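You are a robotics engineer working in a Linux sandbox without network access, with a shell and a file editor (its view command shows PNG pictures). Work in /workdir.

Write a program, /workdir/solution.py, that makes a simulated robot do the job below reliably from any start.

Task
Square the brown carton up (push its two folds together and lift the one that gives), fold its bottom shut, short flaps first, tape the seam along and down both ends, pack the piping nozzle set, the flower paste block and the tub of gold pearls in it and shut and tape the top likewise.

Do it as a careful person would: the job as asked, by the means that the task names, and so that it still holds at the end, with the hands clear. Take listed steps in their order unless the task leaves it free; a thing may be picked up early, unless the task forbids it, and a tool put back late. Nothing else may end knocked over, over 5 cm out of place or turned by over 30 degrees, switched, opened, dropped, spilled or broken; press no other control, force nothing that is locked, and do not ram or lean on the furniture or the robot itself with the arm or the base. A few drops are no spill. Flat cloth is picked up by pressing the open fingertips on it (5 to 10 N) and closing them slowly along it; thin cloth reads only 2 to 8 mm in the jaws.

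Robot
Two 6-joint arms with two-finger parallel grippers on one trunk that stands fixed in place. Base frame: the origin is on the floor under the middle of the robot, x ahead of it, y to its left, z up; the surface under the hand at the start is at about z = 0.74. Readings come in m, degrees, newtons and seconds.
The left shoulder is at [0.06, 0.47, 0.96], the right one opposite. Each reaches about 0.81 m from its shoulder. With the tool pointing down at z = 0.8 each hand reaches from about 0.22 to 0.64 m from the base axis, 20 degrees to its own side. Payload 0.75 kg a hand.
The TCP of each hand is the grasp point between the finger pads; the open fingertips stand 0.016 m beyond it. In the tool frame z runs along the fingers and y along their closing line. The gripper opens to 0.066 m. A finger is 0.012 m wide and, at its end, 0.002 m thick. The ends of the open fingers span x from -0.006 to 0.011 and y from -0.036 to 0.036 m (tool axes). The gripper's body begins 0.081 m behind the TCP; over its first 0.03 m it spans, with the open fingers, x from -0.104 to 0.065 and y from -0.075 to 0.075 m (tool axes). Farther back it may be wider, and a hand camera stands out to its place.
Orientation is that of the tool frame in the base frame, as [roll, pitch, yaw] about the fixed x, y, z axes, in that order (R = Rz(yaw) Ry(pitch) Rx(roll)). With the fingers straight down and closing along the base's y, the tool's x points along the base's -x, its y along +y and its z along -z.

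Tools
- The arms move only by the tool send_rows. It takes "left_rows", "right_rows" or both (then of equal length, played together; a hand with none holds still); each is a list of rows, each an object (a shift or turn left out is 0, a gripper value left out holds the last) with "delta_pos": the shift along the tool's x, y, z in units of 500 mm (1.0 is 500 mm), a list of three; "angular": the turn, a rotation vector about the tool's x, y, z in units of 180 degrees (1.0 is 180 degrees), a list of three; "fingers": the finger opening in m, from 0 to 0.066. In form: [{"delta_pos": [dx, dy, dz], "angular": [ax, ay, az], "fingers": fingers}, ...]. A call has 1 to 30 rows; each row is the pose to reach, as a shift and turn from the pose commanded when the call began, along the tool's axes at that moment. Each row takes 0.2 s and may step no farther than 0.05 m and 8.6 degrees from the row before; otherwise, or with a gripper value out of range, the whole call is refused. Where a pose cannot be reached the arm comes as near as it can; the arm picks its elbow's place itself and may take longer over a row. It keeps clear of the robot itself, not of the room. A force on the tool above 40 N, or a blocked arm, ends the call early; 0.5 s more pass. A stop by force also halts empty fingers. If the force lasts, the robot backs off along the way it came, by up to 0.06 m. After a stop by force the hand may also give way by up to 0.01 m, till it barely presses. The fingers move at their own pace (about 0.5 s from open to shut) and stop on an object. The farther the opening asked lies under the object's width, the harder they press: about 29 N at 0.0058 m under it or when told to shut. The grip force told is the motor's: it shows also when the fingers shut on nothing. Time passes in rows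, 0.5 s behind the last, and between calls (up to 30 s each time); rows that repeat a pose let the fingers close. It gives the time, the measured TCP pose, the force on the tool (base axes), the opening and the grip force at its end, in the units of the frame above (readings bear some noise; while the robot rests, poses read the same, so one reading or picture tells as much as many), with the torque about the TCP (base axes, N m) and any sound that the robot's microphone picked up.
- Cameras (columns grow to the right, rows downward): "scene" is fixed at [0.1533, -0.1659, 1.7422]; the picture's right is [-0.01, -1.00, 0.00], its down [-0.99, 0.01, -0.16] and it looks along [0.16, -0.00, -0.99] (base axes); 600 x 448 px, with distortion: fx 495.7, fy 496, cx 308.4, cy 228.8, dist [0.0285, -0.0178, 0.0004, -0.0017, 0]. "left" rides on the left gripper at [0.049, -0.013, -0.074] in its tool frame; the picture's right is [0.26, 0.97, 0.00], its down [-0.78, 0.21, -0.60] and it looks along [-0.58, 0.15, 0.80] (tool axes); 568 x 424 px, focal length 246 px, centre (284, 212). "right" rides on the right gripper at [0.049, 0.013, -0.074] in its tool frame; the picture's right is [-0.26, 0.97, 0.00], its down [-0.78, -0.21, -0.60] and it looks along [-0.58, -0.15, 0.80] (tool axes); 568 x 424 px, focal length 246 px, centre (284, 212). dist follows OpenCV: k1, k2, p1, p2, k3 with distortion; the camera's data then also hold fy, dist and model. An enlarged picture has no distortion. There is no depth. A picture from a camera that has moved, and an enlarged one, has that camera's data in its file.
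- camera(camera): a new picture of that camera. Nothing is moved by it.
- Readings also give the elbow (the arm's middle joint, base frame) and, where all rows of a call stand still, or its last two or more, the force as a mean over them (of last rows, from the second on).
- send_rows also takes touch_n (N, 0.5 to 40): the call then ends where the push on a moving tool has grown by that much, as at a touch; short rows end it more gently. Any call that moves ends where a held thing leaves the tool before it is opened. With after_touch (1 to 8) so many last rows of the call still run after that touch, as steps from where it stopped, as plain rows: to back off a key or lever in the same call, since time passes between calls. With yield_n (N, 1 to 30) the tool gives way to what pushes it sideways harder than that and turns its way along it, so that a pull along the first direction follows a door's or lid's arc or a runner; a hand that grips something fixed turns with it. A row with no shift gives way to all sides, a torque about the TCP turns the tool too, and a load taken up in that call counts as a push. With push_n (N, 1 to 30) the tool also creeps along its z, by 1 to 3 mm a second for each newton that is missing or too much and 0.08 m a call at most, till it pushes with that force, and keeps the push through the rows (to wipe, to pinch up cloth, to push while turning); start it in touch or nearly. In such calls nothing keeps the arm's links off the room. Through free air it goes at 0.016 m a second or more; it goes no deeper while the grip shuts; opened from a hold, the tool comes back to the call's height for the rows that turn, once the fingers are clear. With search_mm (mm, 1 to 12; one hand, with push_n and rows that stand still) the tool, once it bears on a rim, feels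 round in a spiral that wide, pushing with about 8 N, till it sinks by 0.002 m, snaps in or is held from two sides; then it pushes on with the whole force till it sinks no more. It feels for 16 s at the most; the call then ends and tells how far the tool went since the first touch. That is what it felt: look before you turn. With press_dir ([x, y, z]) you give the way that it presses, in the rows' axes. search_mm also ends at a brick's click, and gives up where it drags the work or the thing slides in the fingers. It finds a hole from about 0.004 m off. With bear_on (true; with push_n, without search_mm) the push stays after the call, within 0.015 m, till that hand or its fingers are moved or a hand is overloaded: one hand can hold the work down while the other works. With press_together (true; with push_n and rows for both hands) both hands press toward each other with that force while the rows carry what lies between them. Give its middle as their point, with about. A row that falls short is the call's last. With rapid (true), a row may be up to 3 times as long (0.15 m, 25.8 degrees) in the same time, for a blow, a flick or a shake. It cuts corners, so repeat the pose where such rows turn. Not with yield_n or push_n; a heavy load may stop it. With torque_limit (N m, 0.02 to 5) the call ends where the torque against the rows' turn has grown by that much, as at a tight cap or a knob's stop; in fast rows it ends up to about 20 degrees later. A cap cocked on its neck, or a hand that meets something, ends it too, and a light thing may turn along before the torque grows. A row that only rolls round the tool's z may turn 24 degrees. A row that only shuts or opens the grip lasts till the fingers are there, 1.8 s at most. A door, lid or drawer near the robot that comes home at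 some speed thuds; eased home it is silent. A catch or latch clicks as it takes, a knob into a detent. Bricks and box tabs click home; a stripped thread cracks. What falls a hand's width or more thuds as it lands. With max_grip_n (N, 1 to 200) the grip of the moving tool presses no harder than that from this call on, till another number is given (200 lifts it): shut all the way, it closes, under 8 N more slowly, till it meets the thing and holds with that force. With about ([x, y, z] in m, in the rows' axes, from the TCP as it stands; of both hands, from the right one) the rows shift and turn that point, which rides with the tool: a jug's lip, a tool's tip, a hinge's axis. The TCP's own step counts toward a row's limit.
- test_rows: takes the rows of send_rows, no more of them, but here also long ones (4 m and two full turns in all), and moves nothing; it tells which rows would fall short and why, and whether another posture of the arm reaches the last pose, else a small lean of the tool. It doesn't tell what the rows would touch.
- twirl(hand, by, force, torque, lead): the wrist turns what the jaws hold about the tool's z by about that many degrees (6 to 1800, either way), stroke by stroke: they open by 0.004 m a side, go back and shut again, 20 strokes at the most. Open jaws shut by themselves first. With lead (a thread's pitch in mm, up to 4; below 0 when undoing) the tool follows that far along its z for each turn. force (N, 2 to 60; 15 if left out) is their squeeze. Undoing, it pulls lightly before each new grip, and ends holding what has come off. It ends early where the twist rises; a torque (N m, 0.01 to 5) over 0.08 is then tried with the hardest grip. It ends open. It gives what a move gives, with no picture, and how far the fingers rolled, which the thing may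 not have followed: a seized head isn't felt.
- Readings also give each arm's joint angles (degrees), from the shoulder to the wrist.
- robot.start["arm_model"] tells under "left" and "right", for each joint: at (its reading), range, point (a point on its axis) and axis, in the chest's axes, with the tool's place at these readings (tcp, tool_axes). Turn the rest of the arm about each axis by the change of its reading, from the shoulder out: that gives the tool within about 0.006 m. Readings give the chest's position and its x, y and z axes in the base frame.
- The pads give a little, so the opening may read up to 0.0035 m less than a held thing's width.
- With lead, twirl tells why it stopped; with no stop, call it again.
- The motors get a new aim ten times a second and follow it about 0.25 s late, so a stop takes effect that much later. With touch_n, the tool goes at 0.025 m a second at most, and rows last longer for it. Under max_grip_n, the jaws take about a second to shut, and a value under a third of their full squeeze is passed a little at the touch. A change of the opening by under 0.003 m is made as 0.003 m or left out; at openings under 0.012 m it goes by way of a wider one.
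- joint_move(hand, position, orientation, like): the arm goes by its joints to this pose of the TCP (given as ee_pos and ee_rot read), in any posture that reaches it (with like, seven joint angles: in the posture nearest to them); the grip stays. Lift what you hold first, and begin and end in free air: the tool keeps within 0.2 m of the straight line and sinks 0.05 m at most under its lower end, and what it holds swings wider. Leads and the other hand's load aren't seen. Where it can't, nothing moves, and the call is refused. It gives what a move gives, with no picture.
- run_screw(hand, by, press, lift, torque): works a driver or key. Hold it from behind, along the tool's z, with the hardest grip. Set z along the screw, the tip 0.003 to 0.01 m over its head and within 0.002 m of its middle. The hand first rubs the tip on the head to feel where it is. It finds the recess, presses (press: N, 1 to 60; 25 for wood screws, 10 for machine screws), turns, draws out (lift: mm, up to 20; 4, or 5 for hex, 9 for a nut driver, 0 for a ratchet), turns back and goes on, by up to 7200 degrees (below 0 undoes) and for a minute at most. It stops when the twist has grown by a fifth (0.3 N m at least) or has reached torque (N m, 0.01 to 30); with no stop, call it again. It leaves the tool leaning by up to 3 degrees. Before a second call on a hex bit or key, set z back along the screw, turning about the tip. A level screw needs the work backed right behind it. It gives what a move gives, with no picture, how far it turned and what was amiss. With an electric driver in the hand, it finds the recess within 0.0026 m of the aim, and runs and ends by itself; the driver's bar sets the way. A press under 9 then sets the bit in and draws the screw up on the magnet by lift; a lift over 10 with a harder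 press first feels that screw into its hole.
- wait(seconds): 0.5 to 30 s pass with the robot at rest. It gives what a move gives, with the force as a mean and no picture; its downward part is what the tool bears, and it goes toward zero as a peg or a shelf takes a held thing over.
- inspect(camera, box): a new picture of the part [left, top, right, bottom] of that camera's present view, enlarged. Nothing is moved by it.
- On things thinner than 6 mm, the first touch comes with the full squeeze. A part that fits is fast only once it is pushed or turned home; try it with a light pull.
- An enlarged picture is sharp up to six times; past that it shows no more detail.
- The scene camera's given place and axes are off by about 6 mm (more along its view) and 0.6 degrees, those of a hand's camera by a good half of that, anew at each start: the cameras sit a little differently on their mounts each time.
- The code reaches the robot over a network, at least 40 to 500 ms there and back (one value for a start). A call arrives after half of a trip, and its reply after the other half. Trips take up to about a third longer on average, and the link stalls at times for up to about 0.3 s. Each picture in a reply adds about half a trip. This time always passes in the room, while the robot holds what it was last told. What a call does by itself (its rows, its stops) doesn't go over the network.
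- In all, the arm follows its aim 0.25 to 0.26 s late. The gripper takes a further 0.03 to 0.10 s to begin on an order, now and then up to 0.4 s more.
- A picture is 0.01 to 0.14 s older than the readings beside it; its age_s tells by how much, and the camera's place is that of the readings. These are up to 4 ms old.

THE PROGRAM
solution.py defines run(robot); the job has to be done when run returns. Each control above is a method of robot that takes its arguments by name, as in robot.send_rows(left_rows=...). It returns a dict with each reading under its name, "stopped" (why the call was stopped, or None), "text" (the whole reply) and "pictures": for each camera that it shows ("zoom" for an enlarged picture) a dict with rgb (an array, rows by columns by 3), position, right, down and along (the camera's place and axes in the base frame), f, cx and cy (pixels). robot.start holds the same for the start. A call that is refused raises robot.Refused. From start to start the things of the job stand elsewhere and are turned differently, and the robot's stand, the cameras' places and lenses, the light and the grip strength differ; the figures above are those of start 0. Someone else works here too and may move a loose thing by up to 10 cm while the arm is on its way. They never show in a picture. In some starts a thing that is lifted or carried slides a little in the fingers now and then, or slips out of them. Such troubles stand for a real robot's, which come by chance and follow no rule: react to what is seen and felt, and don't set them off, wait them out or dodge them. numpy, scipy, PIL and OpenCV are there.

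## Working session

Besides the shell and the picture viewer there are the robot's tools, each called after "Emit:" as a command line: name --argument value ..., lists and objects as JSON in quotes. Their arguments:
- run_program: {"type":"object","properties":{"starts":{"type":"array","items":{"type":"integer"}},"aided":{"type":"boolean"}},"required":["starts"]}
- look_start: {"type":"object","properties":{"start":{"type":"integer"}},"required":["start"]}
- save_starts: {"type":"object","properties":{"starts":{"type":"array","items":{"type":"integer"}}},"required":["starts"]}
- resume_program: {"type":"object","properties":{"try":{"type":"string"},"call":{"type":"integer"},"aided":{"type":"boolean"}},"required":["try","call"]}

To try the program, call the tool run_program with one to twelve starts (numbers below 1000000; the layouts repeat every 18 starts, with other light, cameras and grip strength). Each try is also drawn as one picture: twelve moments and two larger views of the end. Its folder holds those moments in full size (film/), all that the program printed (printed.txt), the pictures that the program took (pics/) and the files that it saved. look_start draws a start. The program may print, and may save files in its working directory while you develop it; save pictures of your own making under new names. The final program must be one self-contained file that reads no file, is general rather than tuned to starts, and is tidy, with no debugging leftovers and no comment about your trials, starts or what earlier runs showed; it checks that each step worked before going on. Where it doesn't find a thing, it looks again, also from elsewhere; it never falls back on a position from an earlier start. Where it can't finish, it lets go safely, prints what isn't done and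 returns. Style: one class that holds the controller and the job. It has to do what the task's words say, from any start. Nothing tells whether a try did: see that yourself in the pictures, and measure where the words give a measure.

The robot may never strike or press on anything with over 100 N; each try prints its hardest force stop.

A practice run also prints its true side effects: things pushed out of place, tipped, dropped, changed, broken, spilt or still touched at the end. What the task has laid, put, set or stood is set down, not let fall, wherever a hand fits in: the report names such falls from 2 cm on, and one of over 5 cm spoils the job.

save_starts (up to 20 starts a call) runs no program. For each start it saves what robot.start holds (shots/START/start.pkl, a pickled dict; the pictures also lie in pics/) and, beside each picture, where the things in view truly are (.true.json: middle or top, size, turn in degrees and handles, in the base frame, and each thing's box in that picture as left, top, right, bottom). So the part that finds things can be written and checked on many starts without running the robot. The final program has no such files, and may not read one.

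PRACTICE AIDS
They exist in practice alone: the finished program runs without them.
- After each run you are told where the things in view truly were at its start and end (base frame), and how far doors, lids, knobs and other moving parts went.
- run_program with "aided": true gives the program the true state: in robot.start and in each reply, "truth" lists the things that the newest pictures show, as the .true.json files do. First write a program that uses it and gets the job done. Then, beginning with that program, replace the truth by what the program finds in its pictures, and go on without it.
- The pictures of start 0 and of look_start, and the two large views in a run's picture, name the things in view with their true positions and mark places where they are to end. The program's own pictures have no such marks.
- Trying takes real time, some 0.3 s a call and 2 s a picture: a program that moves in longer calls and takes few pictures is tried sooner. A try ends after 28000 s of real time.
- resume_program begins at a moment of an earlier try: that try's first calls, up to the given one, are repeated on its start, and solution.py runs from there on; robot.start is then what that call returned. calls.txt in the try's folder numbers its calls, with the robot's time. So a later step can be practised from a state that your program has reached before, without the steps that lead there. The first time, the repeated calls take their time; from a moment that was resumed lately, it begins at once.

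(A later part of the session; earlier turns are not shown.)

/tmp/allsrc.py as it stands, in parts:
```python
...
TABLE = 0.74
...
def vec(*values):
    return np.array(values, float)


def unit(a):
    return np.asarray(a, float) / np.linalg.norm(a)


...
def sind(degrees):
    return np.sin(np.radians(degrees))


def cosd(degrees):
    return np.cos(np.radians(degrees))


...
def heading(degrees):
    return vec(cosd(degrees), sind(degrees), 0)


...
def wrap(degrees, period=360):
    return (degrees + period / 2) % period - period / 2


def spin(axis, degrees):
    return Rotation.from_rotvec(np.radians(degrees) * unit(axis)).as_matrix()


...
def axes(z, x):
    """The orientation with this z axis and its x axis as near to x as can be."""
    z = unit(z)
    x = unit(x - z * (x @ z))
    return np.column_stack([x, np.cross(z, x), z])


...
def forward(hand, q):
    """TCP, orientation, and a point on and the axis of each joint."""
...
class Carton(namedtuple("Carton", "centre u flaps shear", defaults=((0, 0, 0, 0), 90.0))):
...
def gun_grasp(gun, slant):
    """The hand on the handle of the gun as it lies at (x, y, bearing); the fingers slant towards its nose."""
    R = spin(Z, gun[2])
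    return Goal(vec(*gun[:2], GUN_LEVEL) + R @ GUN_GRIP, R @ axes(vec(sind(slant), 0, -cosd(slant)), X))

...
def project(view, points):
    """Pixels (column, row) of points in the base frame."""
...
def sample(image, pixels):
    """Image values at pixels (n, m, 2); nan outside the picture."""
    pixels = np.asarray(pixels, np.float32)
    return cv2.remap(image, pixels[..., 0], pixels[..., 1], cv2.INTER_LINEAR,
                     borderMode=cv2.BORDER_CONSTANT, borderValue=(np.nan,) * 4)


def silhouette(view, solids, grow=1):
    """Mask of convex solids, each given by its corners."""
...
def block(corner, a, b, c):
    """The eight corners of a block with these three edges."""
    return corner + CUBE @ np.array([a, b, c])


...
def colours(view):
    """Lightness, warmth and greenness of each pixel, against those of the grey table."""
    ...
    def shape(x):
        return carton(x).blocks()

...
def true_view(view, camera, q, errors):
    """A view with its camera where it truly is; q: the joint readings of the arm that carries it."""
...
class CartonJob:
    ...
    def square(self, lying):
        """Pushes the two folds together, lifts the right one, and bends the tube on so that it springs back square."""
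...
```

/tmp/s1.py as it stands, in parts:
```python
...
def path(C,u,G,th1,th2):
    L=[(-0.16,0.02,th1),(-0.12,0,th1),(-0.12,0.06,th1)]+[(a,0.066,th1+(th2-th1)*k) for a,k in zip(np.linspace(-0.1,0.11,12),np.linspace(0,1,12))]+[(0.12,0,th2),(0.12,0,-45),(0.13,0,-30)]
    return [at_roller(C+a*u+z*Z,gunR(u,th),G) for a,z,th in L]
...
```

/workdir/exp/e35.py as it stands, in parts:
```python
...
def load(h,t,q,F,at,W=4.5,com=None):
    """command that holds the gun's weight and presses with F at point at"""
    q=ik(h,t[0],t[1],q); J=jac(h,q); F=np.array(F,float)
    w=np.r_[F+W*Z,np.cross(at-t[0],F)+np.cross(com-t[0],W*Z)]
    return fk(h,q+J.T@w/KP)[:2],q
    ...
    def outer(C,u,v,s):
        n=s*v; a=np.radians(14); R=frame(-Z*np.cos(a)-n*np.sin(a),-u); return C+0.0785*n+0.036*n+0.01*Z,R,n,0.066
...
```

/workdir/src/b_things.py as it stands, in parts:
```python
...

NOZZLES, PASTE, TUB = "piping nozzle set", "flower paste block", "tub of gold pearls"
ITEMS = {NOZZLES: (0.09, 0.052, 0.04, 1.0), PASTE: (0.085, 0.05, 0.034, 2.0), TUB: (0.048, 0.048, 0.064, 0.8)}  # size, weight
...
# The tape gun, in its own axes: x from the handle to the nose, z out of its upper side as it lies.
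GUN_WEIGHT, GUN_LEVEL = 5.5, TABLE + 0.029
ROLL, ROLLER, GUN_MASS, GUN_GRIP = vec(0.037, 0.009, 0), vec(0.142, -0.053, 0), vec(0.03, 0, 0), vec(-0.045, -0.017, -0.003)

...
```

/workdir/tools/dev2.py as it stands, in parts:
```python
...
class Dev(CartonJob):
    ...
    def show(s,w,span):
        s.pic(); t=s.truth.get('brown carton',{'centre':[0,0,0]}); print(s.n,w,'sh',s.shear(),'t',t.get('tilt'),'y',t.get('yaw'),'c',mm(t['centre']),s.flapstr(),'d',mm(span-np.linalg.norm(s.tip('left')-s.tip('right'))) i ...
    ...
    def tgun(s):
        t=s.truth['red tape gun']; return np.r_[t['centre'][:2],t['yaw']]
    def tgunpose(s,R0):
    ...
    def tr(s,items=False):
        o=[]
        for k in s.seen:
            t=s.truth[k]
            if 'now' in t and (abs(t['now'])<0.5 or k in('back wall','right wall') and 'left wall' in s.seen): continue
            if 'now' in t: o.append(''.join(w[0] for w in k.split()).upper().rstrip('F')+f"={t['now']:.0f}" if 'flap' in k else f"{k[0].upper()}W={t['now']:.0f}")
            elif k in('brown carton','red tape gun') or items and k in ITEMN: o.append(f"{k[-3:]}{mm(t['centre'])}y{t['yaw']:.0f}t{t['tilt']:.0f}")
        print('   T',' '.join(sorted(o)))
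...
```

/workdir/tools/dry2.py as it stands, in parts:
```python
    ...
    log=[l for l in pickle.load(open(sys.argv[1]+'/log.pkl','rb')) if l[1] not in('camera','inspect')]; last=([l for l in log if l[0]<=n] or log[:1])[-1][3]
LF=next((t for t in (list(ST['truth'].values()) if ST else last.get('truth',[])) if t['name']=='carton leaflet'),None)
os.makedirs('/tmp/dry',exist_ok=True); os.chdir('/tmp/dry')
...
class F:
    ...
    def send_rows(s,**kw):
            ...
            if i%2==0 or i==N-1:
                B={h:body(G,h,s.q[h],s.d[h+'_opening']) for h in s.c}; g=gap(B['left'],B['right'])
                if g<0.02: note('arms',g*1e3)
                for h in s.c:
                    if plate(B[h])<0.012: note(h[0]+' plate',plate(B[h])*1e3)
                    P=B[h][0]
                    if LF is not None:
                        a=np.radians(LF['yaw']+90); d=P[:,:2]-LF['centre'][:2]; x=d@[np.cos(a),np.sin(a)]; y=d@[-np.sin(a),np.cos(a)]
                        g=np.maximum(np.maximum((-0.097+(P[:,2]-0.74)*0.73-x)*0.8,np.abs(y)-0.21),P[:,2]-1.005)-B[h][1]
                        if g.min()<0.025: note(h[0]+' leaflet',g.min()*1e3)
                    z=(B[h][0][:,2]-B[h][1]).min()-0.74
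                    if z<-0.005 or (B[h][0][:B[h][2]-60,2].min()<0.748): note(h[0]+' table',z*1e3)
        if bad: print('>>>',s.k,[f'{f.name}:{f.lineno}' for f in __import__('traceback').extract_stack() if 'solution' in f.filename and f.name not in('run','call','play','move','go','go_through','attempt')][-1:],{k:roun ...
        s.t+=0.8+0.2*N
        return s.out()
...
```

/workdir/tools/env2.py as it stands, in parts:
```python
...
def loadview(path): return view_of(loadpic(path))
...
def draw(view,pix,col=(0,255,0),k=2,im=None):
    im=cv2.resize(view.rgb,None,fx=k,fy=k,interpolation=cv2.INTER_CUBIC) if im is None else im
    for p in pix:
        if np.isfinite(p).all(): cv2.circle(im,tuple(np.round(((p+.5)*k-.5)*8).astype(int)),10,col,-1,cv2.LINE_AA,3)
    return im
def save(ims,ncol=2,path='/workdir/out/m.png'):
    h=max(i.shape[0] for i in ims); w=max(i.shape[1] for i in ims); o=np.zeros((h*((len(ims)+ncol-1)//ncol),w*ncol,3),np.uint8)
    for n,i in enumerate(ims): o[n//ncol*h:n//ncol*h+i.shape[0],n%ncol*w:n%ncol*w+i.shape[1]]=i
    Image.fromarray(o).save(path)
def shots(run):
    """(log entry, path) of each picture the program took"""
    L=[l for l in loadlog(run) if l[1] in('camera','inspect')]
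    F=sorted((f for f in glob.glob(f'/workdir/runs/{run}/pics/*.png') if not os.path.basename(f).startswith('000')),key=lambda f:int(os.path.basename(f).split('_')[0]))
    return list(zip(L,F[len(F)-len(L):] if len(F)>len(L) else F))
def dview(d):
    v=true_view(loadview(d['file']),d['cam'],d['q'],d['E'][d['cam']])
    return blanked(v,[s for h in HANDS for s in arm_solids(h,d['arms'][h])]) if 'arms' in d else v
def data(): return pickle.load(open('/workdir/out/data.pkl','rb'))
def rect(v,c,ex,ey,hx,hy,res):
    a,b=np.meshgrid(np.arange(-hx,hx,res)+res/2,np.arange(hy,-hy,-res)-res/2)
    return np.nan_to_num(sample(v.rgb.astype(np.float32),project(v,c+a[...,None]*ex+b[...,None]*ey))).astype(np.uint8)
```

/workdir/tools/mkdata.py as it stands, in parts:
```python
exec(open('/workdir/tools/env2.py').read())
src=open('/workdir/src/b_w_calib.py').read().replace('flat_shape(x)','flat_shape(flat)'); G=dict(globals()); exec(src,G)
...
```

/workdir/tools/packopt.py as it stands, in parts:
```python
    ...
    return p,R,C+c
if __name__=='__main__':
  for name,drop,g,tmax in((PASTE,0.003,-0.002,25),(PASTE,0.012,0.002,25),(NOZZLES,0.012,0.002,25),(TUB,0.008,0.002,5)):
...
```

View /workdir/out/m.png

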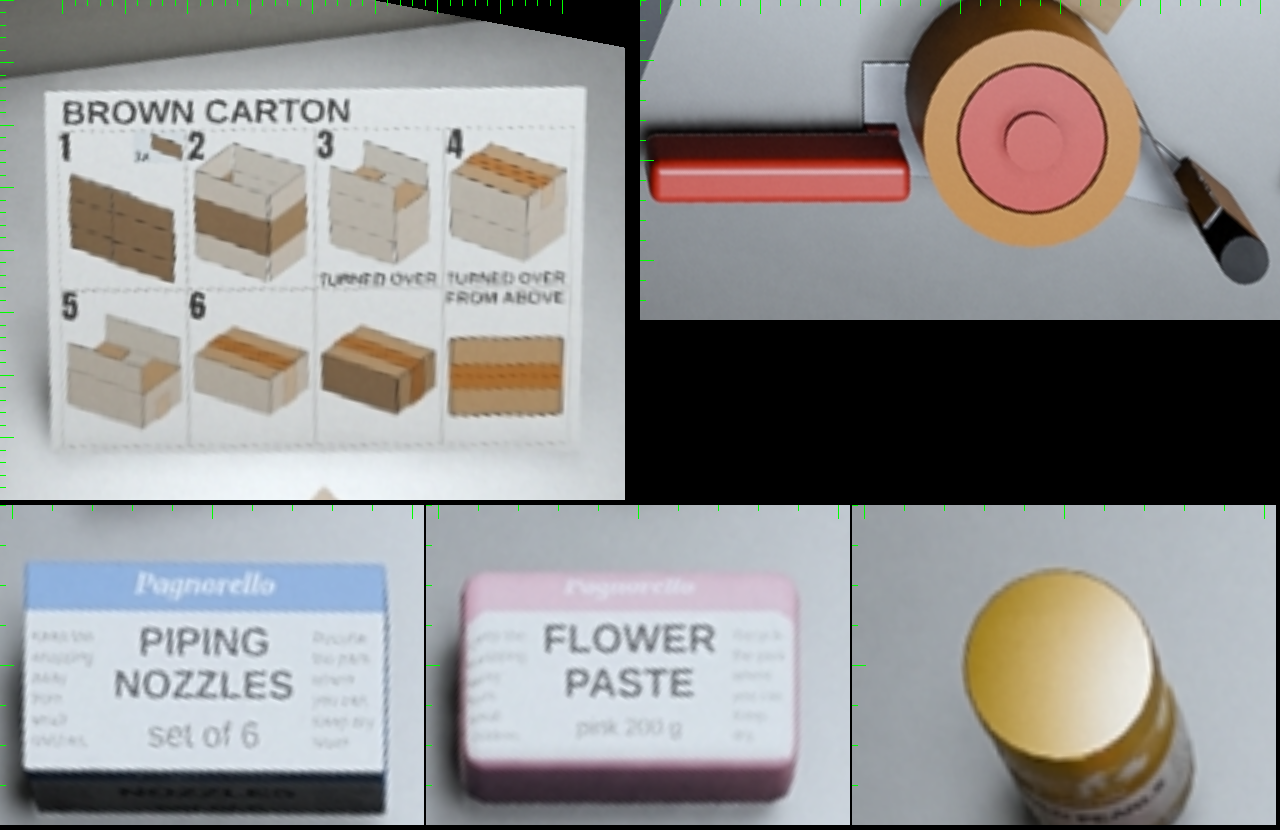

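```bash
cd /workdir && cat > src/b_x_match.py <<'E'

# ---------------------------------------------------------------- the look of the things

# Edges (points, and directions across them) and patches (paint, weight, points), in a thing's own axes.
Pattern = namedtuple("Pattern", "edges patches")


def line(a, b, count=8, normal=Z):
    """Points along a straight edge on a face with this normal, each with the direction across it."""
    points = np.linspace(a, b, 2 * count + 1)[1::2]
    return np.stack([points, np.tile(unit(np.cross(np.subtract(b, a), normal)), (count, 1))], 1)


def ring(centre, radius, count=24, arc=(0, 360)):
    across = np.array([heading(a) for a in np.linspace(*arc, count, endpoint=False)])
    return np.stack([centre + radius * across, across], 1)


def spots(xs, ys, z):
    return np.array(list(product(xs, ys, [z])))


def packet_pattern(name, paint):
    """A packet with a white label under a coloured band."""
    x, y, z = vec(*ITEMS[name][:3]) * (0.5, 0.5, 1)
    edges = [line((-x, k, z), (x, k, z)) for k in (-y, 0.0133, y)] + [line((k, -y, z), (k, y, z)) for k in (-x, x)]
    along = np.linspace(-0.036, 0.036, 7)
    return Pattern(np.vstack(edges), [(paint, 1.0, spots(along, (0.017, 0.022), z)), (paint, -1.0, spots(along, (-0.017, -0.005, 0.008), z)),
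                                      ("white", 0.3, spots(along[[0, 1, 5, 6]], (-0.017, 0.008), z))])


def leaflet_pattern():
    """Eight brown drawings on a white board that leans back; from the middle of its foot."""
    def on_board(points):
        return np.asarray(points) @ spin(X, 90 - LEAFLET_LEAN).T

    sides = [line((k, 0, 0), (k, 0.297, 0), 12) for k in (-0.21, 0.21)] + [line((-0.21, k, 0), (0.21, k, 0), 16) for k in (0, 0.297)]
    columns = (-0.152, -0.051, 0.051, 0.152)
    drawings = np.vstack([spots(np.add.outer(columns, (-0.025, 0, 0.025)).ravel(), (0.05, 0.075), 0), spots(columns[:2], (0.175,), 0), spots(columns[3:], (0.225,), 0)])
    margins = spots(np.linspace(-0.19, 0.19, 13), (0.012, 0.113), 0)
    return Pattern(on_board(np.vstack(sides)), [("brown", 1.0, on_board(drawings)), ("brown", -1.0, on_board(margins)),
                                                ("white", 0.3, on_board(margins))])


ROLL_TOP, HANDLE_TOP = ROLL + 0.055 * Z, 0.045
PATTERNS = {
    NOZZLES: packet_pattern(NOZZLES, "blue"),
    PASTE: packet_pattern(PASTE, "pink"),
    TUB: Pattern(ring(0.064 * Z, 0.0235), [("gold", 1.0, ring(0.064 * Z, 0.015, 12)[:, 0]), ("gold", -0.7, ring(0.064 * Z, 0.034, 16)[:, 0])]),
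    GUN: Pattern(np.vstack([ring(ROLL_TOP, 0.054), ring(ROLL_TOP, 0.0375), ring(ROLLER + 0.055 * Z, 0.012, 8)]
                           + [line((-0.15, y, HANDLE_TOP), (-0.028, y, HANDLE_TOP), 12) for y in (-0.028, -0.006)]),
                 [("red", 0.5, ring(ROLL_TOP, 0.026, 12)[:, 0]), ("gold", 0.3, ring(ROLL_TOP, 0.046, 16)[:, 0]),
                  ("red", 0.5, spots(np.linspace(-0.145, -0.032, 10), (-0.017,), HANDLE_TOP)), ("red", -0.3, ring(ROLL_TOP, 0.046, 16)[:, 0])]),
    LEAFLET: leaflet_pattern()}


def paints(view):
    """For each paint, how surely each pixel shows it; and the channels in which edges are sought."""
    def ramp(value, low, high):
        return np.clip((value - low) / (high - low), 0, 1)

    light, warm, green = colours(view)
    lit = ramp(light, 0.1, 0.3)
    maps = {"blue": ramp(-warm, 0.1, 0.35) * lit,
            "pink": ramp(-green, 0.06, 0.2) * ramp(warm, -0.15, -0.05) * ramp(-warm, -0.55, -0.35) * lit,
            "gold": ramp(warm, 0.05, 0.45) * ramp(green - 0.1 * warm, -0.05, 0.08) * lit,
            "red": ramp(warm, 0.15, 0.4) * ramp(-green, 0.1, 0.3),
            "brown": ramp(warm, 0.05, 0.17),
            "white": ramp(light, 0.6, 1.0) * ramp(-np.hypot(warm, green), -0.25, -0.1),
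            "edge": np.dstack([np.log(light + 0.15), warm * lit, 0.7 * green * lit])}
    hidden = cv2.dilate((~view.rgb.any(2)).astype(np.uint8), np.ones((5, 5), np.uint8)) > 0
    for image in maps.values():
        image[hidden] = np.nan
    return {name: image.astype(np.float32) for name, image in maps.items()}


def likeness(view, maps, pattern, places, turns, width=None):
    """How well the pattern agrees with the picture at each of these poses; with edges of this width, if any."""
    def values(image, points):
        pixels = project(view, places[:, None] + np.einsum("kij,nj->kni", turns, points))
        return np.concatenate([sample(image, pixels[k:k + 30000]) for k in range(0, len(pixels), 30000)])

    score = sum(np.nan_to_num(weight * values(maps[paint], points), nan=min(0, 0.3 * weight)).mean(1) for paint, weight, points in pattern.patches)
    if width:
        points, across = pattern.edges[:, 0], pattern.edges[:, 1] * width
        step = np.linalg.norm(values(maps["edge"], points + across) - values(maps["edge"], points - across), axis=2)
        score = score + 1.5 * np.nan_to_num(step / (step + 0.2), nan=0.1).mean(1)
    return score


def climb(score, x, spread, rounds=12):
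    """Seeks the best parameters near x; score(parameters, coarseness) rates many at once."""
    dice, cloud = np.random.default_rng(0), np.diag(np.square(spread))
    for coarseness in np.geomspace(1, 0.25, rounds):
        tried = dice.multivariate_normal(x, cloud, 60 * len(x))
        best = tried[np.argsort(-score(tried, coarseness))[:10 * len(x)]]
        x, cloud = best.mean(0), 0.3 * cloud + 0.7 * (best - x).T @ (best - x) / len(best)
    return x, score(x[None], 0.25)[0]


def find_pattern(view, name, low, high, turns=range(0, 360, 15), floor=TABLE):
    """Where a thing lies between these bounds of x and y: (x, y, bearing), and how like it that looks."""
    maps, pattern = paints(view), PATTERNS[name]
    grain = 0.012 if name == LEAFLET else 0.006

    def score(x, coarseness=None):
        turns = Rotation.from_rotvec(np.radians(x[:, 2:]) * Z).as_matrix()
        return likeness(view, maps, pattern, np.c_[x[:, :2], np.full(len(x), floor)], turns, coarseness and 0.7 * grain * coarseness)

    grid = np.array(list(product(np.arange(low[0], high[0], grain), np.arange(low[1], high[1], grain), [0] if name == TUB else turns)))
    rough, found = score(grid), []
    for _ in range(4):
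        x = grid[rough.argmax()]
        found.append(climb(score, x, vec(0.7 * grain, 0.7 * grain, 5)))
        rough[(np.abs(grid - x) < (2.5 * grain, 2.5 * grain, 25)).all(1)] = -9
    return max(found, key=lambda f: f[1])
E
python3 - <<'E'
p='/workdir/src/b_things.py'; s=open(p).read()
s=s.replace('''NOZZLES, PASTE, TUB = "piping nozzle set", "flower paste block", "tub of gold pearls"''','''NOZZLES, PASTE, TUB, GUN, LEAFLET = "piping nozzle set", "flower paste block", "tub of gold pearls", "tape gun", "leaflet"
LEAFLET_LEAN = 27''')
open(p,'w').write(s)
E
cat > tools/patchk.py <<'E'
exec(open('/workdir/tools/env2.py').read())
import time
TN={GUN:'red tape gun',LEAFLET:'carton leaflet'}
def tpose(n,T):
    t=T[TN.get(n,n)]; c=vec(*t['centre'])
    if n==LEAFLET: c=c-0.0965*heading(t['yaw']+90)
    return np.r_[c[:2],t['yaw']]
BOX={GUN:((.25,-.7),(.6,-.25),range(-45,61,10)),LEAFLET:((.42,-.42),(.8,.1),range(-110,-69,5))}
if __name__=='__main__' and len(sys.argv)>1:
  names=[n for n in PATTERNS if n[:3] in sys.argv[1]]; cams=sys.argv[2]
  for n in names:
    o=[]; t0=time.time()
    for d in data():
        kind='z' if 'zoom' in d['file'] else d['cam'][0]
        if TN.get(n,n) not in d['truth'] or kind not in cams or (d['run']>'047' and d['run']<'s' and int(os.path.basename(d['file'])[:3])>34): continue
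        v=dview(d); tr=tpose(n,d['truth']); px=project(v,vec(*tr[:2],0.78))
        if not((px>15).all() and (px<vec(*v.rgb.shape[1::-1])-15).all() and v.rgb[int(px[1]),int(px[0])].any()) and n!=LEAFLET: continue
        if kind in 'lr' and (np.linalg.norm(vec(*tr[:2],.78)-v.p)>0.45 or TN.get(n,n) not in d['seen']): continue
        x,q=find_pattern(v,n,*BOX.get(n,((.17,-.1),(.72,.42))))
        e=x-tr; e[2]=0 if n==TUB else wrap(e[2],180)
        o.append(f"{d['run'].replace('_start','.')}{kind}{os.path.basename(d['file'])[1:3] if d['run']<'s' else ''}:{e[0]*1e3:.0f},{e[1]*1e3:.0f},{e[2]:.0f}/{q:.1f}")
    print(n,'%.1fs'%((time.time()-t0)/max(1,len(o))),' '.join(o))
E
python3 tools/patchk.py pipflotubtaplea sz
```

```text
piping nozzle set 1.4s 044.1s04:2,1,-0/1.4 044.1z06:2,1,-0/2.2 044.9s03:0,1,-0/1.7 044.9z05:-0,1,-0/2.3 044.12s04:-1,2,-0/1.1 044.12z06:-0,2,-1/2.0 044.15s04:2,3,-0/1.4 044.15z06:2,3,-1/2.1 047.7s03:-10,-5,-2/1.5 047.7s34:-3,-5,-0/1.5 047.10s03:-2,0,0/1.7 047.16s03:2,2,-1/1.3 s0s:1,-2,0/1.8 s1s:7,-1,1/1.5 s3s:7,4,0/1.6 s5s:-3,-9,0/1.1 s8s:9,-3,-0/1.8 s9s:-9,12,-0/1.8 s10s:-18,-48,88/1.0 s11s:-1,3,-1/1.9 s12s:9,-9,-1/0.9 s13s:-7,-10,-0/1.5 s14s:-16,4,1/1.4 s15s:-4,2,-0/1.4 s16s:-43,-26,0/1.0 s17s:-4,1,-0/2.1
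flower paste block 1.3s 044.1s04:-9,-2,0/1.8 044.1z06:-10,-1,-1/2.0 044.9s03:-7,-4,0/1.7 044.9z05:1,-0,0/2.0 044.12s04:-10,-1,0/1.7 044.12z06:-11,1,-0/2.0 044.15s04:0,2,0/1.5 044.15z06:1,1,0/2.0 047.7s03:-11,-3,1/1.7 047.7s34:-11,-3,1/1.7 047.10s03:-9,5,1/1.4 047.16s03:-6,-0,-1/1.6 047.16z04:1,-1,0/1.6 047.16z34:1,-2,-0/1.7 s1s:-44,-6,0/1.6 s3s:-4,-1,1/1.7 s4s:3,-48,-0/1.5 s5s:-43,-26,0/0.9 s7s:17,-44,4/0.9 s8s:10,-4,-0/1.7 s10s:-51,6,4/1.2 s11s:-2,1,0/1.8 s12s:0,-13,-0/1.8 s13s:-16,-5,1/1.6 s15s:-23,-26,89/1.1 s17s:-4,-0,-0/2.0
tub of gold pearls 0.1s 044.1s04:1,-2,0/1.8 044.1z06:2,-2,0/2.1 044.9s03:2,1,0/1.8 044.9z05:2,1,0/2.2 044.12s04:-1,2,0/1.2 044.12z06:-1,2,0/1.7 044.15s04:1,1,0/1.6 044.15z06:1,1,0/2.0 047.7s03:-1,1,0/1.6 047.7s34:-1,1,0/1.6 047.10s03:-1,2,0/1.8 047.16s03:-11,1,0/1.0 047.16z04:-9,-0,0/1.2 047.16z34:-9,-1,0/1.2 s1s:6,-1,0/1.5 s4s:2,-3,0/1.9 s5s:148,-242,0/1.1 s6s:5,-6,0/1.3 s7s:20,8,0/1.5 s8s:9,-7,0/2.0 s9s:-165,-128,0/0.4 s10s:-11,-14,0/1.8 s11s:-11,-15,0/1.2 s12s:10,-11,0/1.2 s13s:-8,-4,0/1.9 s15s:-5,-0,0/1.6 s17s:-7,-5,0/2.1
tape gun 0.6s 044.1s04:-3,3,-1/1.5 044.1z07:-3,-0,-0/2.1 044.9s03:0,1,1/2.1 044.9z06:0,1,1/2.4 044.12s04:-2,2,1/1.8 044.12z07:-1,2,0/2.3 044.15s04:-7,7,-10/1.7 044.15z07:-5,5,-8/2.2 047.7s03:1,0,1/1.6 047.7z04:-2,6,-9/1.4 047.7z33:-2,6,-9/1.5 047.7s34:1,0,1/1.6 047.10s03:2,0,2/2.2 047.10z04:-1,10,-13/1.7 047.10z34:-1,7,-10/1.8 047.16s03:-2,-1,0/1.9 047.16z04:-1,5,-8/1.7 047.16z34:-2,5,-8/1.7 s2s:-14,10,1/1.8 s4s:-2,-6,-0/1.1 s6s:-1,-7,-0/1.4 s7s:23,5,1/1.5 s8s:7,-9,-0/1.6 s17s:1,-8,21/0.8
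leaflet 0.3s 044.1s04:17,-2,0/1.8 044.1z05:-183,48,-0/0.7 044.1z06:-132,300,-27/0.6 044.1z07:-189,-124,-9/0.7 044.9s03:6,0,-1/1.6 044.9z04:-168,63,-27/0.7 044.9z05:-164,313,-23/0.5 044.9z06:-148,-108,-22/0.6 044.12s04:18,-2,0/1.6 044.12z05:-136,109,-11/0.7 044.12z06:-139,205,-2/0.6 044.12z07:-45,-180,-25/0.7 044.15s04:7,1,-2/1.6 044.15z05:-149,-18,12/0.7 044.15z06:-175,101,17/0.6 044.15z07:-138,-108,10/0.7 047.7s03:18,3,-0/1.6 047.7z04:-104,45,-41/0.6 047.7z33:-104,45,-40/0.6 047.7s34:18,4,-0/1.6 047.10s03:5,2,1/1.7 047.10z04:-212,4,-4/0.8 047.10z34:-211,3,-4/0.7 047.16s03:10,-3,1/1.6 047.16z04:-183,108,46/0.6 047.16z34:-144,-117,-0/0.6 s0s:150,19,3/0.9 s1s:25,4,1/1.7 s2s:157,-70,5/1.1 s4s:145,-15,6/1.1 s5s:17,90,1/1.1 s6s:8,-4,-2/1.7 s7s:39,15,0/1.6 s8s:22,4,-2/1.7 s9s:-2,114,4/1.1 s10s:176,-20,-5/0.6 s11s:162,12,11/0.9 s12s:165,-48,4/1.0 s13s:-19,203,6/0.8 s14s:10,-0,-1/1.3 s15s:11,-2,1/1.4 s17s:-3,0,-0/1.7
```

```bash
cd /workdir && cat > /tmp/lf.py <<'E'
__name__='x'; exec(open('/workdir/tools/patchk.py').read())
D=[d for d in data() if d['run']<'s' and 'scene' in d['file'] and int(os.path.basename(d['file'])[:3])<5]
V=[(dview(d),tpose(LEAFLET,d['truth']),tpose(GUN,d['truth'])) for d in D]; M=[paints(v[0]) for v in V]
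from scipy.optimize import minimize
def f(p,w):
    sides=[line((k,p[3],0),(k,p[2],0),24) for k in (-0.21,0.21)]+[line((-0.21,k,0),(0.21,k,0),24) for k in (p[3],p[2])]
    pat=Pattern(np.vstack(sides)@spin(X,90-p[0]).T+p[1]*Y,[])
    return -np.mean([likeness(v,m,pat,vec(*t[:2],TABLE)[None],spin(Z,t[2])[None],w)[0] for (v,t,g),m in zip(V,M)])
for l in (20,27,33):
    x,s=climb(lambda P,c:np.array([-f(p,0.008*c) for p in P]),vec(l,0.005,0.297,0.0),vec(3,0.01,0.008,0.005),8); print(x,s)
ims=[]
for (v,t,g) in V[:7:3]:
    lean=x[0]; ey=heading(t[2]+90)*sind(lean)+Z*cosd(lean); ims.append(rect(v,vec(*t[:2],TABLE)+x[1]*heading(t[2]+90)+0.15*ey,heading(t[2]),ey,0.22,0.16,0.001))
save(ims,3)
E
python3 /tmp/lf.py
```

```text
[23.3946  0.0222  0.3045  0.0145] 0.45288202
[23.0812  0.0236  0.3041  0.01  ] 0.44362682
[29.5164 -0.0039  0.311   0.0075] 0.45924902
```

View /workdir/out/m.png

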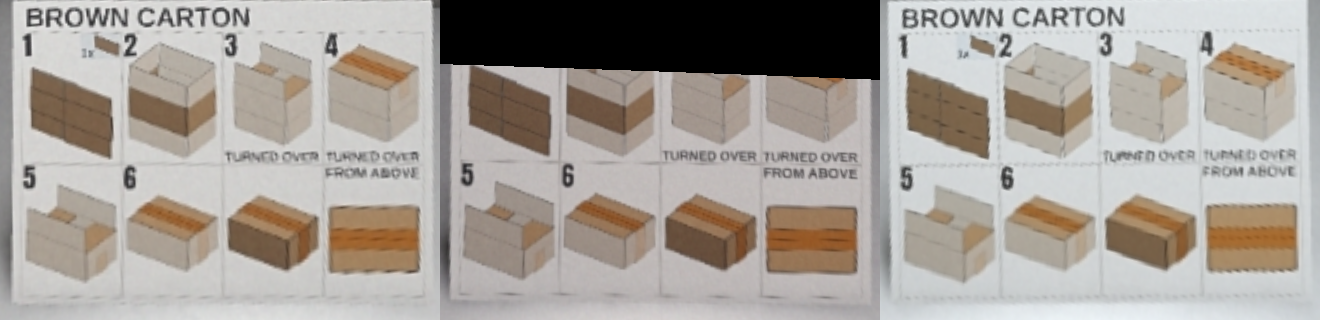

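```bash
cd /workdir && python3 - <<'E'
p='/workdir/src/b_things.py'; s=open(p).read()
s=s.replace("LEAFLET_LEAN = 27","LEAFLET_LEAN = 30"); open(p,'w').write(s)
p='/workdir/tools/dry2.py'; s=open(p).read(); s=s.replace("*0.73-x)*0.8","*0.577-x)*0.866"); open(p,'w').write(s)
p='/workdir/src/b_x_match.py'; s=open(p).read()
a=s.index('# Edges (points'); b=s.index('def paints')
s=s[:a]+'''# In a thing's own axes: its edges (points, each with the direction across it), and its patches
# (paint, weight, and points, each with the direction from which it counts).
Pattern = namedtuple("Pattern", "edges patches")


def line(a, b, count=8):
    """Points along a level edge, each with the direction to its right."""
    points = np.linspace(a, b, 2 * count + 1)[1::2]
    return np.stack([points, np.tile(unit(np.cross(np.subtract(b, a), Z)), (count, 1))], 1)


def ring(centre, radius, count=24):
    across = np.array([heading(a) for a in np.linspace(0, 360, count, endpoint=False)])
    return np.stack([centre + radius * across, across], 1)


def on_top(points):
    return np.stack([points, np.tile(Z, (len(points), 1))], 1)


def spots(xs, ys, z):
    return on_top(np.array(list(product(xs, ys, [z]))))


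def behind(rim, gap):
    """Points outside a top's rim; they count where the thing's own side does not show."""
    return np.stack([rim[:, 0] + gap * rim[:, 1], -rim[:, 1]], 1)


def packet_pattern(name, paint):
    """A packet with a white label under a coloured band."""
    x, y, z = vec(*ITEMS[name][:3]) * (0.5, 0.5, 1)
    corners, along = [(-x, -y, z), (x, -y, z), (x, y, z), (-x, y, z)], np.linspace(-0.036, 0.036, 7)
    rim = np.vstack([line(corners[k - 1], corners[k]) for k in range(4)])
    return Pattern(np.vstack([rim, line((-x, 0.0133, z), (x, 0.0133, z))]), [
        (paint, 1.0, spots(along, (0.017, 0.022), z)), (paint, -1.0, spots(along, (-0.017, -0.005, 0.008), z)),
        (paint, -2.0, behind(rim[::2], 0.005)), ("white", 0.3, spots(along[[0, 1, 5, 6]], (-0.017, 0.008), z))])


def leaflet_pattern():
    """Brown drawings on a white board that leans back; from the middle of its foot."""
    sides = [line((k, 0, 0), (k, 0.305, 0), 12) for k in (-0.21, 0.21)] + [line((-0.21, k, 0), (0.21, k, 0), 16) for k in (0.004, 0.305)]
    drawings = np.vstack([spots((x - 0.03, x, x + 0.03), (y - 0.01, y + 0.01), 0) for x, y in (
        (-0.145, 0.192), (-0.05, 0.192), (0.155, 0.235), (-0.05, 0.085), (0.052, 0.07), (0.155, 0.055), (0.155, 0.08))])
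    margins, lean = spots(np.linspace(-0.09, 0.19, 10), (0.018, 0.125), 0), spin(X, 90 - LEAFLET_LEAN).T
    return Pattern(np.vstack(sides) @ lean, [("brown", 1.0, drawings @ lean), ("brown", -1.0, margins @ lean), ("white", 0.3, margins @ lean)])


def gun_pattern():
    """From the foot of the roll's axis: the orange roll round its red hub, the roller and the red handle."""
    top, (x, y, z) = 0.055 * Z, HANDLE_TOP - ROLL
    sides = [line((x - 0.06, y + k, z), (x + 0.06, y + k, z), 16) for k in (-0.011, 0.011)]
    roll, handle = on_top(ring(top, 0.046, 16)[:, 0]), np.linspace(x - 0.058, x + 0.058, 10)
    return Pattern(np.vstack([ring(top, 0.054), ring(top, 0.0375), ring(ROLLER - ROLL + top, 0.012, 12)] + sides), [
        ("red", 0.4, on_top(ring(top, 0.026, 12)[:, 0])), ("gold", 0.3, roll), ("red", -0.3, roll), ("red", 0.6, spots(handle, (y,), z)),
        ("red", -0.6, behind(np.vstack([sides[0], line((x + 0.06, y + 0.011, z), (x - 0.06, y + 0.011, z), 16)])[::2], 0.005))])


LID = ring(0.064 * Z, 0.0235)
PATTERNS = {NOZZLES: packet_pattern(NOZZLES, "blue"), PASTE: packet_pattern(PASTE, "pink"), GUN: gun_pattern(), LEAFLET: leaflet_pattern(),
            TUB: Pattern(LID, [("gold", 0.7, on_top(ring(0.064 * Z, 0.015, 12)[:, 0])), ("gold", -1.5, behind(LID, 0.005))])}


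'''+s[b:]
s=s.replace('''    score = sum(np.nan_to_num(weight * values(maps[paint], points), nan=min(0, 0.3 * weight)).mean(1) for paint, weight, points in pattern.patches)
''','''    score, camera = 0, np.einsum("kij,ki->kj", turns, view.p - places)
    for paint, weight, patch in pattern.patches:
        counts = camera @ patch[:, 1].T > (patch[:, 0] * patch[:, 1]).sum(1)
        score = score + (counts * np.nan_to_num(weight * values(maps[paint], patch[:, 0]), nan=min(0, 0.2 * weight))).mean(1)
''').replace('places[:, None] + np.einsum("kij,nj->kni", turns, points)','places[:, None] + points @ turns.transpose(0, 2, 1)')
open(p,'w').write(s)
p='/workdir/src/b_things.py'; s=open(p).read()
s=s.replace("GUN_WEIGHT, GUN_LEVEL = 5.5, TABLE + 0.029\n","GUN_WEIGHT, GUN_LEVEL, HANDLE_TOP = 5.5, TABLE + 0.029, vec(-0.089, -0.017, 0.045)\n"); open(p,'w').write(s)
p='/workdir/tools/patchk.py'; s=open(p).read()
s=s.replace("    return np.r_[c[:2],t['yaw']]","    if n==GUN: c=c+spin(Z,t['yaw'])@ROLL\n    return np.r_[c[:2],t['yaw']]").replace(" and n!=LEAFLET: continue"," and n!=LEAFLET or n==LEAFLET and kind=='z' or d['run']>'s' and 'S' not in cams: continue")
open(p,'w').write(s)
E
cat > /tmp/lf.py <<'E'
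__name__='x'; exec(open('/workdir/tools/patchk.py').read())
D=[d for d in data() if d['run']<'s' and 'red tape gun' in d['seen'] and (d['cam']=='right' or 'zoom' in d['file']) and int(os.path.basename(d['file'])[:3])<(80 if d['run']<'045' else 34)]
V=[]
for d in D:
    v=dview(d); g=tpose(GUN,d['truth']); c=vec(*g[:2],TABLE); px=project(v,c+spin(Z,g[2])@vec(-0.12,-.026,.04))
    if (px>30).all() and (px<vec(*v.rgb.shape[1::-1])-30).all() and np.linalg.norm(c-v.p)<(1.2 if d['cam']=='scene' else .5):
        m=paints(v); x,q=find_pattern(v,GUN,g[:2]-.02,g[:2]+.02,[g[2]]); 
        if q>1.5: V.append((v,m,np.r_[x[:2],g[2]]))
print(len(V))
def f(p):
    B=block(vec(p[0],p[2],p[4]),(p[1]-p[0])*X,(p[3]-p[2])*Y,(p[5]-p[4])*Z); s=0
    for v,m,g in V:
        k=silhouette(v,[B@spin(Z,g[2]).T+vec(*g[:2],TABLE)]); hub=silhouette(v,[ring(0.055*Z,.056)[:,0]+vec(*g[:2],TABLE)])
        r=np.nan_to_num(m['red'])>0.4; r&=hub==0; k=(k>0)&(hub==0); s+=(r&k).sum()/max(1,(r|k).sum())
    return s/len(V)
print(climb(lambda P,c:np.array([f(p) for p in P]),vec(-.19,-.062,-.037,-.015,.015,.045),np.full(6,.003),5))
E
python3 /tmp/lf.py
```

```text
2
(array([-0.1877, -0.0587, -0.0382, -0.0173,  0.0152,  0.0446]), np.float64(0.5935930443476231))
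```

```bash
cd /workdir && sed -i 's/vec(0.037, 0.009, 0), vec(0.142, -0.053, 0)/vec(0.0365, 0.0105, 0), vec(0.142, -0.052, 0)/' src/b_things.py && python3 tools/patchk.py pipflotubtaplea szlr
```

```text
piping nozzle set 1.2s 044.1s04:2,1,-0/1.4 044.1z06:2,1,-0/2.2 044.1l12:24,-31,87/0.9 044.1l15:-6,-50,-16/0.8 044.1r50:3,-4,-0/2.0 044.1r53:41,-53,-22/1.1 044.1r55:3,-1,2/0.9 044.1r60:16,-3,12/1.5 044.1r70:6,-2,-1/1.9 044.1r79:6,-6,-0/1.9 044.9s03:0,1,-0/1.7 044.9z05:0,1,-0/2.3 044.12s04:-1,2,-1/1.1 044.12z06:-0,2,-1/2.0 044.15s04:2,3,-0/1.4 044.15z06:2,3,-1/2.1 047.7s03:-4,-5,0/1.4 047.7l07:-5,-42,2/1.5 047.7l11:-1,2,-0/1.2 047.7l14:-8,-39,0/1.0 047.7l17:-6,-8,9/1.6 047.7s34:-3,-5,-0/1.5 047.10s03:-2,1,-0/1.7 047.16s03:2,2,-1/1.3
flower paste block 1.1s 044.1s04:-9,-2,0/1.6 044.1z06:1,-2,-1/1.8 044.1r60:54,-44,-0/1.4 044.9s03:-41,-23,1/1.5 044.9z05:1,-0,0/2.0 044.9r43:-6,-15,-1/1.4 044.9r55:0,-5,0/1.6 044.9r63:1,-13,-0/1.3 044.12s04:-48,-11,-0/1.7 044.12z06:-12,1,0/1.8 044.12l30:144,-230,-26/0.5 044.12r53:-12,-25,-0/1.4 044.15s04:0,2,0/1.5 044.15z06:1,1,0/2.0 044.15l21:-18,-43,89/1.1 044.15l31:4,-23,-24/1.1 047.7s03:-11,-3,1/1.6 047.7l14:-16,-6,1/1.6 047.7l17:-18,-21,-1/1.2 047.7s34:-11,-3,1/1.7 047.10s03:-41,27,1/1.1 047.16s03:-6,-1,-1/1.6 047.16z04:2,1,-0/1.6 047.16l17:119,-232,7/0.5 047.16r32:-10,-9,1/1.7 047.16z34:1,-2,-1/1.6
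tape gun 0.5s 044.1s04:-3,-2,1/1.4 044.1z07:-2,-1,-0/2.1 044.1l39:-2,3,-1/1.7 044.1r50:-6,0,-18/0.8 044.1r53:-3,0,-20/1.5 044.1r55:-2,1,-12/1.6 044.9s03:1,1,1/2.1 044.9z04:1,-0,-60/0.9 044.9z06:1,0,-0/2.4 044.9r45:-5,5,-13/0.8 044.9r48:-0,3,-68/1.0 044.9r52:171,185,-15/0.7 044.9r55:5,7,2/0.8 044.9r68:1,4,-24/1.5 044.12s04:-1,1,0/1.8 044.12z05:-1,1,-67/0.9 044.12z07:-1,1,-0/2.3 044.12l14:1,7,-0/1.5 044.12l30:1,3,0/1.9 044.12l43:-2,5,-68/1.2 044.12r53:-0,10,6/1.0 044.12r62:1,1,-65/1.1 044.12r72:-1,2,-74/0.9 044.15s04:-2,-0,-0/1.5 044.15z07:-2,-0,-1/2.1 044.15l21:125,-46,-70/0.4 044.15l29:-5,5,-44/0.9 044.15l31:-3,2,-1/2.2 044.15r64:-4,2,-83/1.0 044.15r72:-2,3,-18/1.1 047.7s03:1,-0,1/1.6 047.7z04:2,-0,-10/1.2 047.7z33:1,-0,-10/1.3 047.7s34:1,-0,1/1.6 047.10s03:3,0,1/2.2 047.10z04:3,0,-12/1.5 047.10l07:2,3,1/2.0 047.10l14:1,5,1/1.0 047.10z34:3,-0,-11/1.6 047.16s03:-1,-1,-0/1.9 047.16z04:-0,-2,-8/1.4 047.16z34:-0,-1,-8/1.5
leaflet 0.2s 044.1s04:0,-3,0/1.9 044.1l10:-1,-1,-1/1.2 044.1l17:-54,-46,-54/0.4 044.1l20:-164,204,-12/0.4 044.1l22:-34,-11,31/0.6 044.1l25:-2,-3,-0/1.2 044.1l31:-5,0,-0/1.0 044.1l34:-185,308,-13/0.4 044.1l36:-1,-6,0/1.2 044.1l39:-4,62,-1/1.0 044.1r48:-17,206,2/1.0 044.1r50:-32,194,5/0.7 044.1r53:-2,0,-1/0.9 044.1r55:-8,109,0/1.1 044.1r58:-1,-4,0/1.1 044.1r60:-164,327,19/0.3 044.1r65:-205,54,2/0.6 044.1r70:-108,127,7/0.4 044.1r72:-193,-47,14/0.6 044.1r77:-192,63,15/0.4 044.1r79:-18,272,1/0.4 044.9s03:0,-1,-0/1.6 044.9l11:-132,-27,-30/0.8 044.9l13:-7,-7,4/1.0 044.9l18:-35,-22,14/0.8 044.9l21:-145,-46,-31/0.6 044.9l25:0,2,0/0.8 044.9l33:-7,-6,3/0.6 044.9l35:-4,-33,7/1.2 044.9r40:-49,188,23/0.5 044.9r43:-147,133,-25/0.4 044.9r50:-21,31,7/0.5 044.9r55:1,-1,0/0.8 044.9r57:-175,-90,10/0.3 044.9r63:-202,335,15/0.3 044.9r65:-89,8,-34/0.3 044.9r68:-15,47,-6/0.7 044.9r70:-147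,-71,-30/0.6 044.12s04:1,-1,-0/1.8 044.12l09:0,5,-0/1.5 044.12l12:-4,-7,3/1.0 044.12l14:-39,95,-19/0.6 044.12l17:-2,-2,1/1.0 044.12l19:-48,-99,31/0.9 044.12l23:-1,-8,2/0.9 044.12l26:2,-6,1/0.7 044.12l28:2,-3,0/1.1 044.12l30:-4,-4,2/1.0 044.12l33:-1,9,1/1.0 044.12l36:2,-2,-0/1.2 044.12l40:-33,86,13/0.3 044.12r48:-109,139,-16/0.4 044.12r51:8,168,-12/0.6 044.12r53:3,42,1/1.0 044.12r56:-92,30,-24/0.3 044.12r58:1,110,1/0.4 044.12r62:18,166,-31/1.0 044.12r65:7,8,1/1.3 044.12r67:4,101,4/0.7 044.12r70:-0,-1,0/1.4 044.12r72:0,145,1/0.7 044.12r75:-68,218,39/0.5 044.12r77:-0,145,0/0.7 044.12r80:-22,239,10/0.7 044.15s04:-3,-1,0/1.6 044.15l09:-13,-32,7/1.0 044.15l12:-15,-54,5/0.9 044.15l14:-14,-35,9/0.9 044.15l17:1,0,1/0.5 044.15l26:-0,-2,-1/1.1 044.15l31:9,2,-6/1.1 044.15l34:-71,-298,24/0.9 044.15l37:18,-10,-8/0.8 044.15l39:-108,102,-6/0.4 044.15r47:1,-2,0/0.7 044.15r49:2,-3,1/0.9 044.15r52:-6,17,0/0.7 044.15r54:-24,-77,16/0.7 044.15r57:13,148,-2/0.7 044.15r59:-206,94,25/0.4 044.15r62:-25,-113,30/1.2 044.15r64:4,13,1/1.3 044.15r67:2,11,-1/1.4 044.15r69:-201,148,13/0.5 044.15r72:7,91,6/0.8 044.15r74:3,7,-0/1.3 047.7s03:0,2,-0/1.8 047.7l07:-310,105,-39/0.6 047.7r21:-270,298,-10/0.5 047.7r25:21,314,-40/0.8 047.7r28:-3,0,1/1.3 047.7r31:-3,4,1/1.4 047.7s34:0,2,-1/1.8 047.10s03:-2,4,-0/1.7 047.10l07:-150,-69,-9/0.5 047.10l11:-147,-84,-21/0.4 047.10l14:-10,-8,5/0.8 047.10r21:-173,127,-10/0.3 047.10r26:-140,13,-7/0.5 047.16s03:0,-1,1/1.7 047.16l07:-138,-159,-46/0.6 047.16l11:-180,-207,12/0.6 047.16l14:-1,-1,0/1.0 047.16r22:-170,-21,54/0.5 047.16r26:-143,145,-12/0.6 047.16r29:10,105,2/1.2
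tub of gold pearls 0.2s 044.1s04:2,-2,0/1.6 044.1z06:1,-2,0/2.0 044.1l39:-9,-16,0/1.3 044.9s03:2,1,0/1.5 044.9z05:2,1,0/1.9 044.12s04:-0,2,0/1.1 044.12z06:0,2,0/1.6 044.12l30:-2,-5,0/1.5 044.15s04:1,1,0/1.4 044.15z06:2,1,0/1.8 044.15l19:-120,-57,0/0.6 044.15l31:159,-313,0/1.0 044.15r59:-1,-8,0/1.7 044.15r64:-256,-187,0/0.8 047.7s03:-1,1,0/1.4 047.7s34:-1,1,0/1.4 047.10s03:-1,2,0/1.6 047.16s03:1,2,0/0.9 047.16z04:1,1,0/1.0 047.16z34:1,1,0/1.1
```

```bash
cd /workdir && python3 - <<'E'
p='/workdir/src/b_x_match.py'; s=open(p).read()
s=s.replace('''def paints(view):
    """For each paint, how surely each pixel shows it; and the channels in which edges are sought."""''','''def paints(view, distance):
    """For each paint, how surely each pixel shows it; and the channels in which edges are sought."""''')
s=s.replace('''    lit = ramp(light, 0.1, 0.3)
''','''    lit, stroke = ramp(light, 0.1, 0.3), max(1.0, 0.002 * view.f[0] / distance)
    thin = cv2.morphologyEx(np.log(light), cv2.MORPH_BLACKHAT, np.ones((2 * int(1.5 * stroke + 0.5) + 1,) * 2, np.uint8))
''')
s=s.replace('''            "brown": ramp''','''            "print": ramp(cv2.GaussianBlur(np.minimum(thin, 0.3), (0, 0), stroke), 0.02, 0.07) * ramp(-np.hypot(warm, green), -0.25, -0.1) * lit,
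            "brown": ramp''')
s=s.replace('''(paint, -2.0, behind(rim[::2], 0.005)), ("white", 0.3, spots(along[[0, 1, 5, 6]], (-0.017, 0.008), z))])''','''(paint, -2.0, behind(rim[::2], 0.005)), ("print", 0.8, spots(along[2:5] * 1.3, (-0.005, 0.006), z)),
        ("white", 0.3, spots(along[[0, 1, 5, 6]], (-0.02, 0.008), z))])''')
s=s.replace("maps, pattern = paints(view), PATTERNS[name]","maps, pattern = paints(view, view.p[2] - TABLE), PATTERNS[name]")
open(p,'w').write(s)
E
python3 tools/patchk.py pipflo szS
```

```text
piping nozzle set 1.2s 044.1s04:2,1,-0/2.1 044.1z06:2,1,-0/3.0 044.9s03:-0,2,0/2.4 044.9z05:0,1,-0/3.1 044.12s04:-1,2,-1/1.6 044.12z06:-0,2,-1/2.8 044.15s04:2,3,-1/2.2 044.15z06:2,3,-1/2.9 047.7s03:-2,-1,0/1.9 047.7s34:-2,-0,0/1.9 047.10s03:-3,0,-0/2.5 047.16s03:2,2,-1/2.0 s0s:1,-2,0/2.5 s1s:7,-0,1/2.1 s3s:7,4,0/2.4 s5s:-3,-9,0/1.9 s8s:10,-2,-0/2.6 s9s:-10,12,0/2.5 s10s:-8,-15,-1/1.8 s11s:-0,3,-1/2.7 s12s:-23,-11,0/1.3 s13s:-7,-10,-0/2.0 s14s:-3,0,-0/2.1 s15s:-4,2,-1/2.2 s16s:-28,-23,-0/1.3 s17s:-3,1,-0/2.8
flower paste block 1.2s 044.1s04:1,-1,-2/1.9 044.1z06:1,-1,-1/2.6 044.9s03:-0,1,0/2.1 044.9z05:0,1,0/2.8 044.12s04:-10,-0,0/1.9 044.12z06:-1,2,0/2.5 044.15s04:1,2,-0/2.2 044.15z06:1,1,0/2.8 047.7s03:-11,-0,2/1.9 047.7s34:-11,-0,1/1.9 047.10s03:-2,1,0/2.2 047.16s03:-0,-2,-1/2.0 047.16z04:1,-1,0/2.3 047.16z34:1,-2,1/2.4 s1s:-5,-2,2/1.6 s3s:-3,0,-0/1.9 s4s:2,-3,-3/1.8 s5s:-3,-9,1/1.8 s7s:17,-21,-26/0.9 s8s:11,-3,1/2.5 s10s:-10,-16,-0/1.7 s11s:-1,3,0/2.5 s12s:0,-13,-0/2.0 s13s:-8,-4,-1/2.2 s15s:-5,1,1/1.6 s17s:-4,1,-1/2.7
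```

```bash
cd /workdir && cat > /tmp/gh.py <<'E'
exec(open('/workdir/tools/env2.py').read())
st=pickle.load(open('/workdir/runs/052_start10/state_i.pkl','rb')); E=st['errors']
gun=vec(.417,-.359,40); hold,R=gun_grasp(gun,35),spin(Z,gun[2]); held=hold.R.T@(vec(*gun[:2],GUN_LEVEL)-hold.p),hold.R.T@R
def tgunpose(t,R0):
    c=vec(*t['centre']); h=vec(*t['handles'][0])
    def res(w):
        Rg=Rotation.from_rotvec(w).as_matrix()@R0; x=Rg[:,0]; a=np.radians(t['yaw'])
        return np.r_[(c+Rg@vec(-0.094,-0.017,0)-h)/0.0005,(np.degrees(np.arccos(Rg[2,2]))-t['tilt'])/0.4,(x[0]*np.sin(a)-x[1]*np.cos(a))/0.008,w/0.08]
    w=least_squares(res,np.zeros(3)).x; return c,Rotation.from_rotvec(w).as_matrix()@R0
H=[]
for l,f in shots('052_start10'):
    if l[2].get('camera')=='right' and int(os.path.basename(f)[:3])>310:
        q=np.radians(np.delete(l[4]['right_joint angles'],2)); v=true_view(loadview(f),'right',q,E['right']); p,Rt=forward('right',q+E['right'][:6])[:2]
        t=[t for t in l[3] if t['name']=='red tape gun']
        if t: H.append((v,p,Rt,*tgunpose(t[0],Rt@held[1]),l[4]['right_opening']))
E
cat /tmp/gh.py > /tmp/gh2.py; cat >> /tmp/gh2.py <<'E'
ims=[]
for v,p,Rt,c,Rg,o in H[:6:2]:
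    P=np.vstack([ring(ROLL+z*Z,r,60)[:,0] for z,r in((.026,.054),(.026,.0375),(-.022,.054))]+[line((-.152,y,z),(-.023,y,z),40)[:,0] for y in(-.028,-.006) for z in(.016,-.014)]+[line((-.023,-.028,z),(-.023,-.006,z),8)[:,0] for z in(.016,)])
    im=draw(v._replace(rgb=(255*(v.rgb/255.)**.6).astype(np.uint8)),project(v,c+P@Rg.T),k=1); ims.append(im[:,:430])
save(ims,3); print(len(H))
E
python3 /tmp/gh2.py
```

```text
10
```

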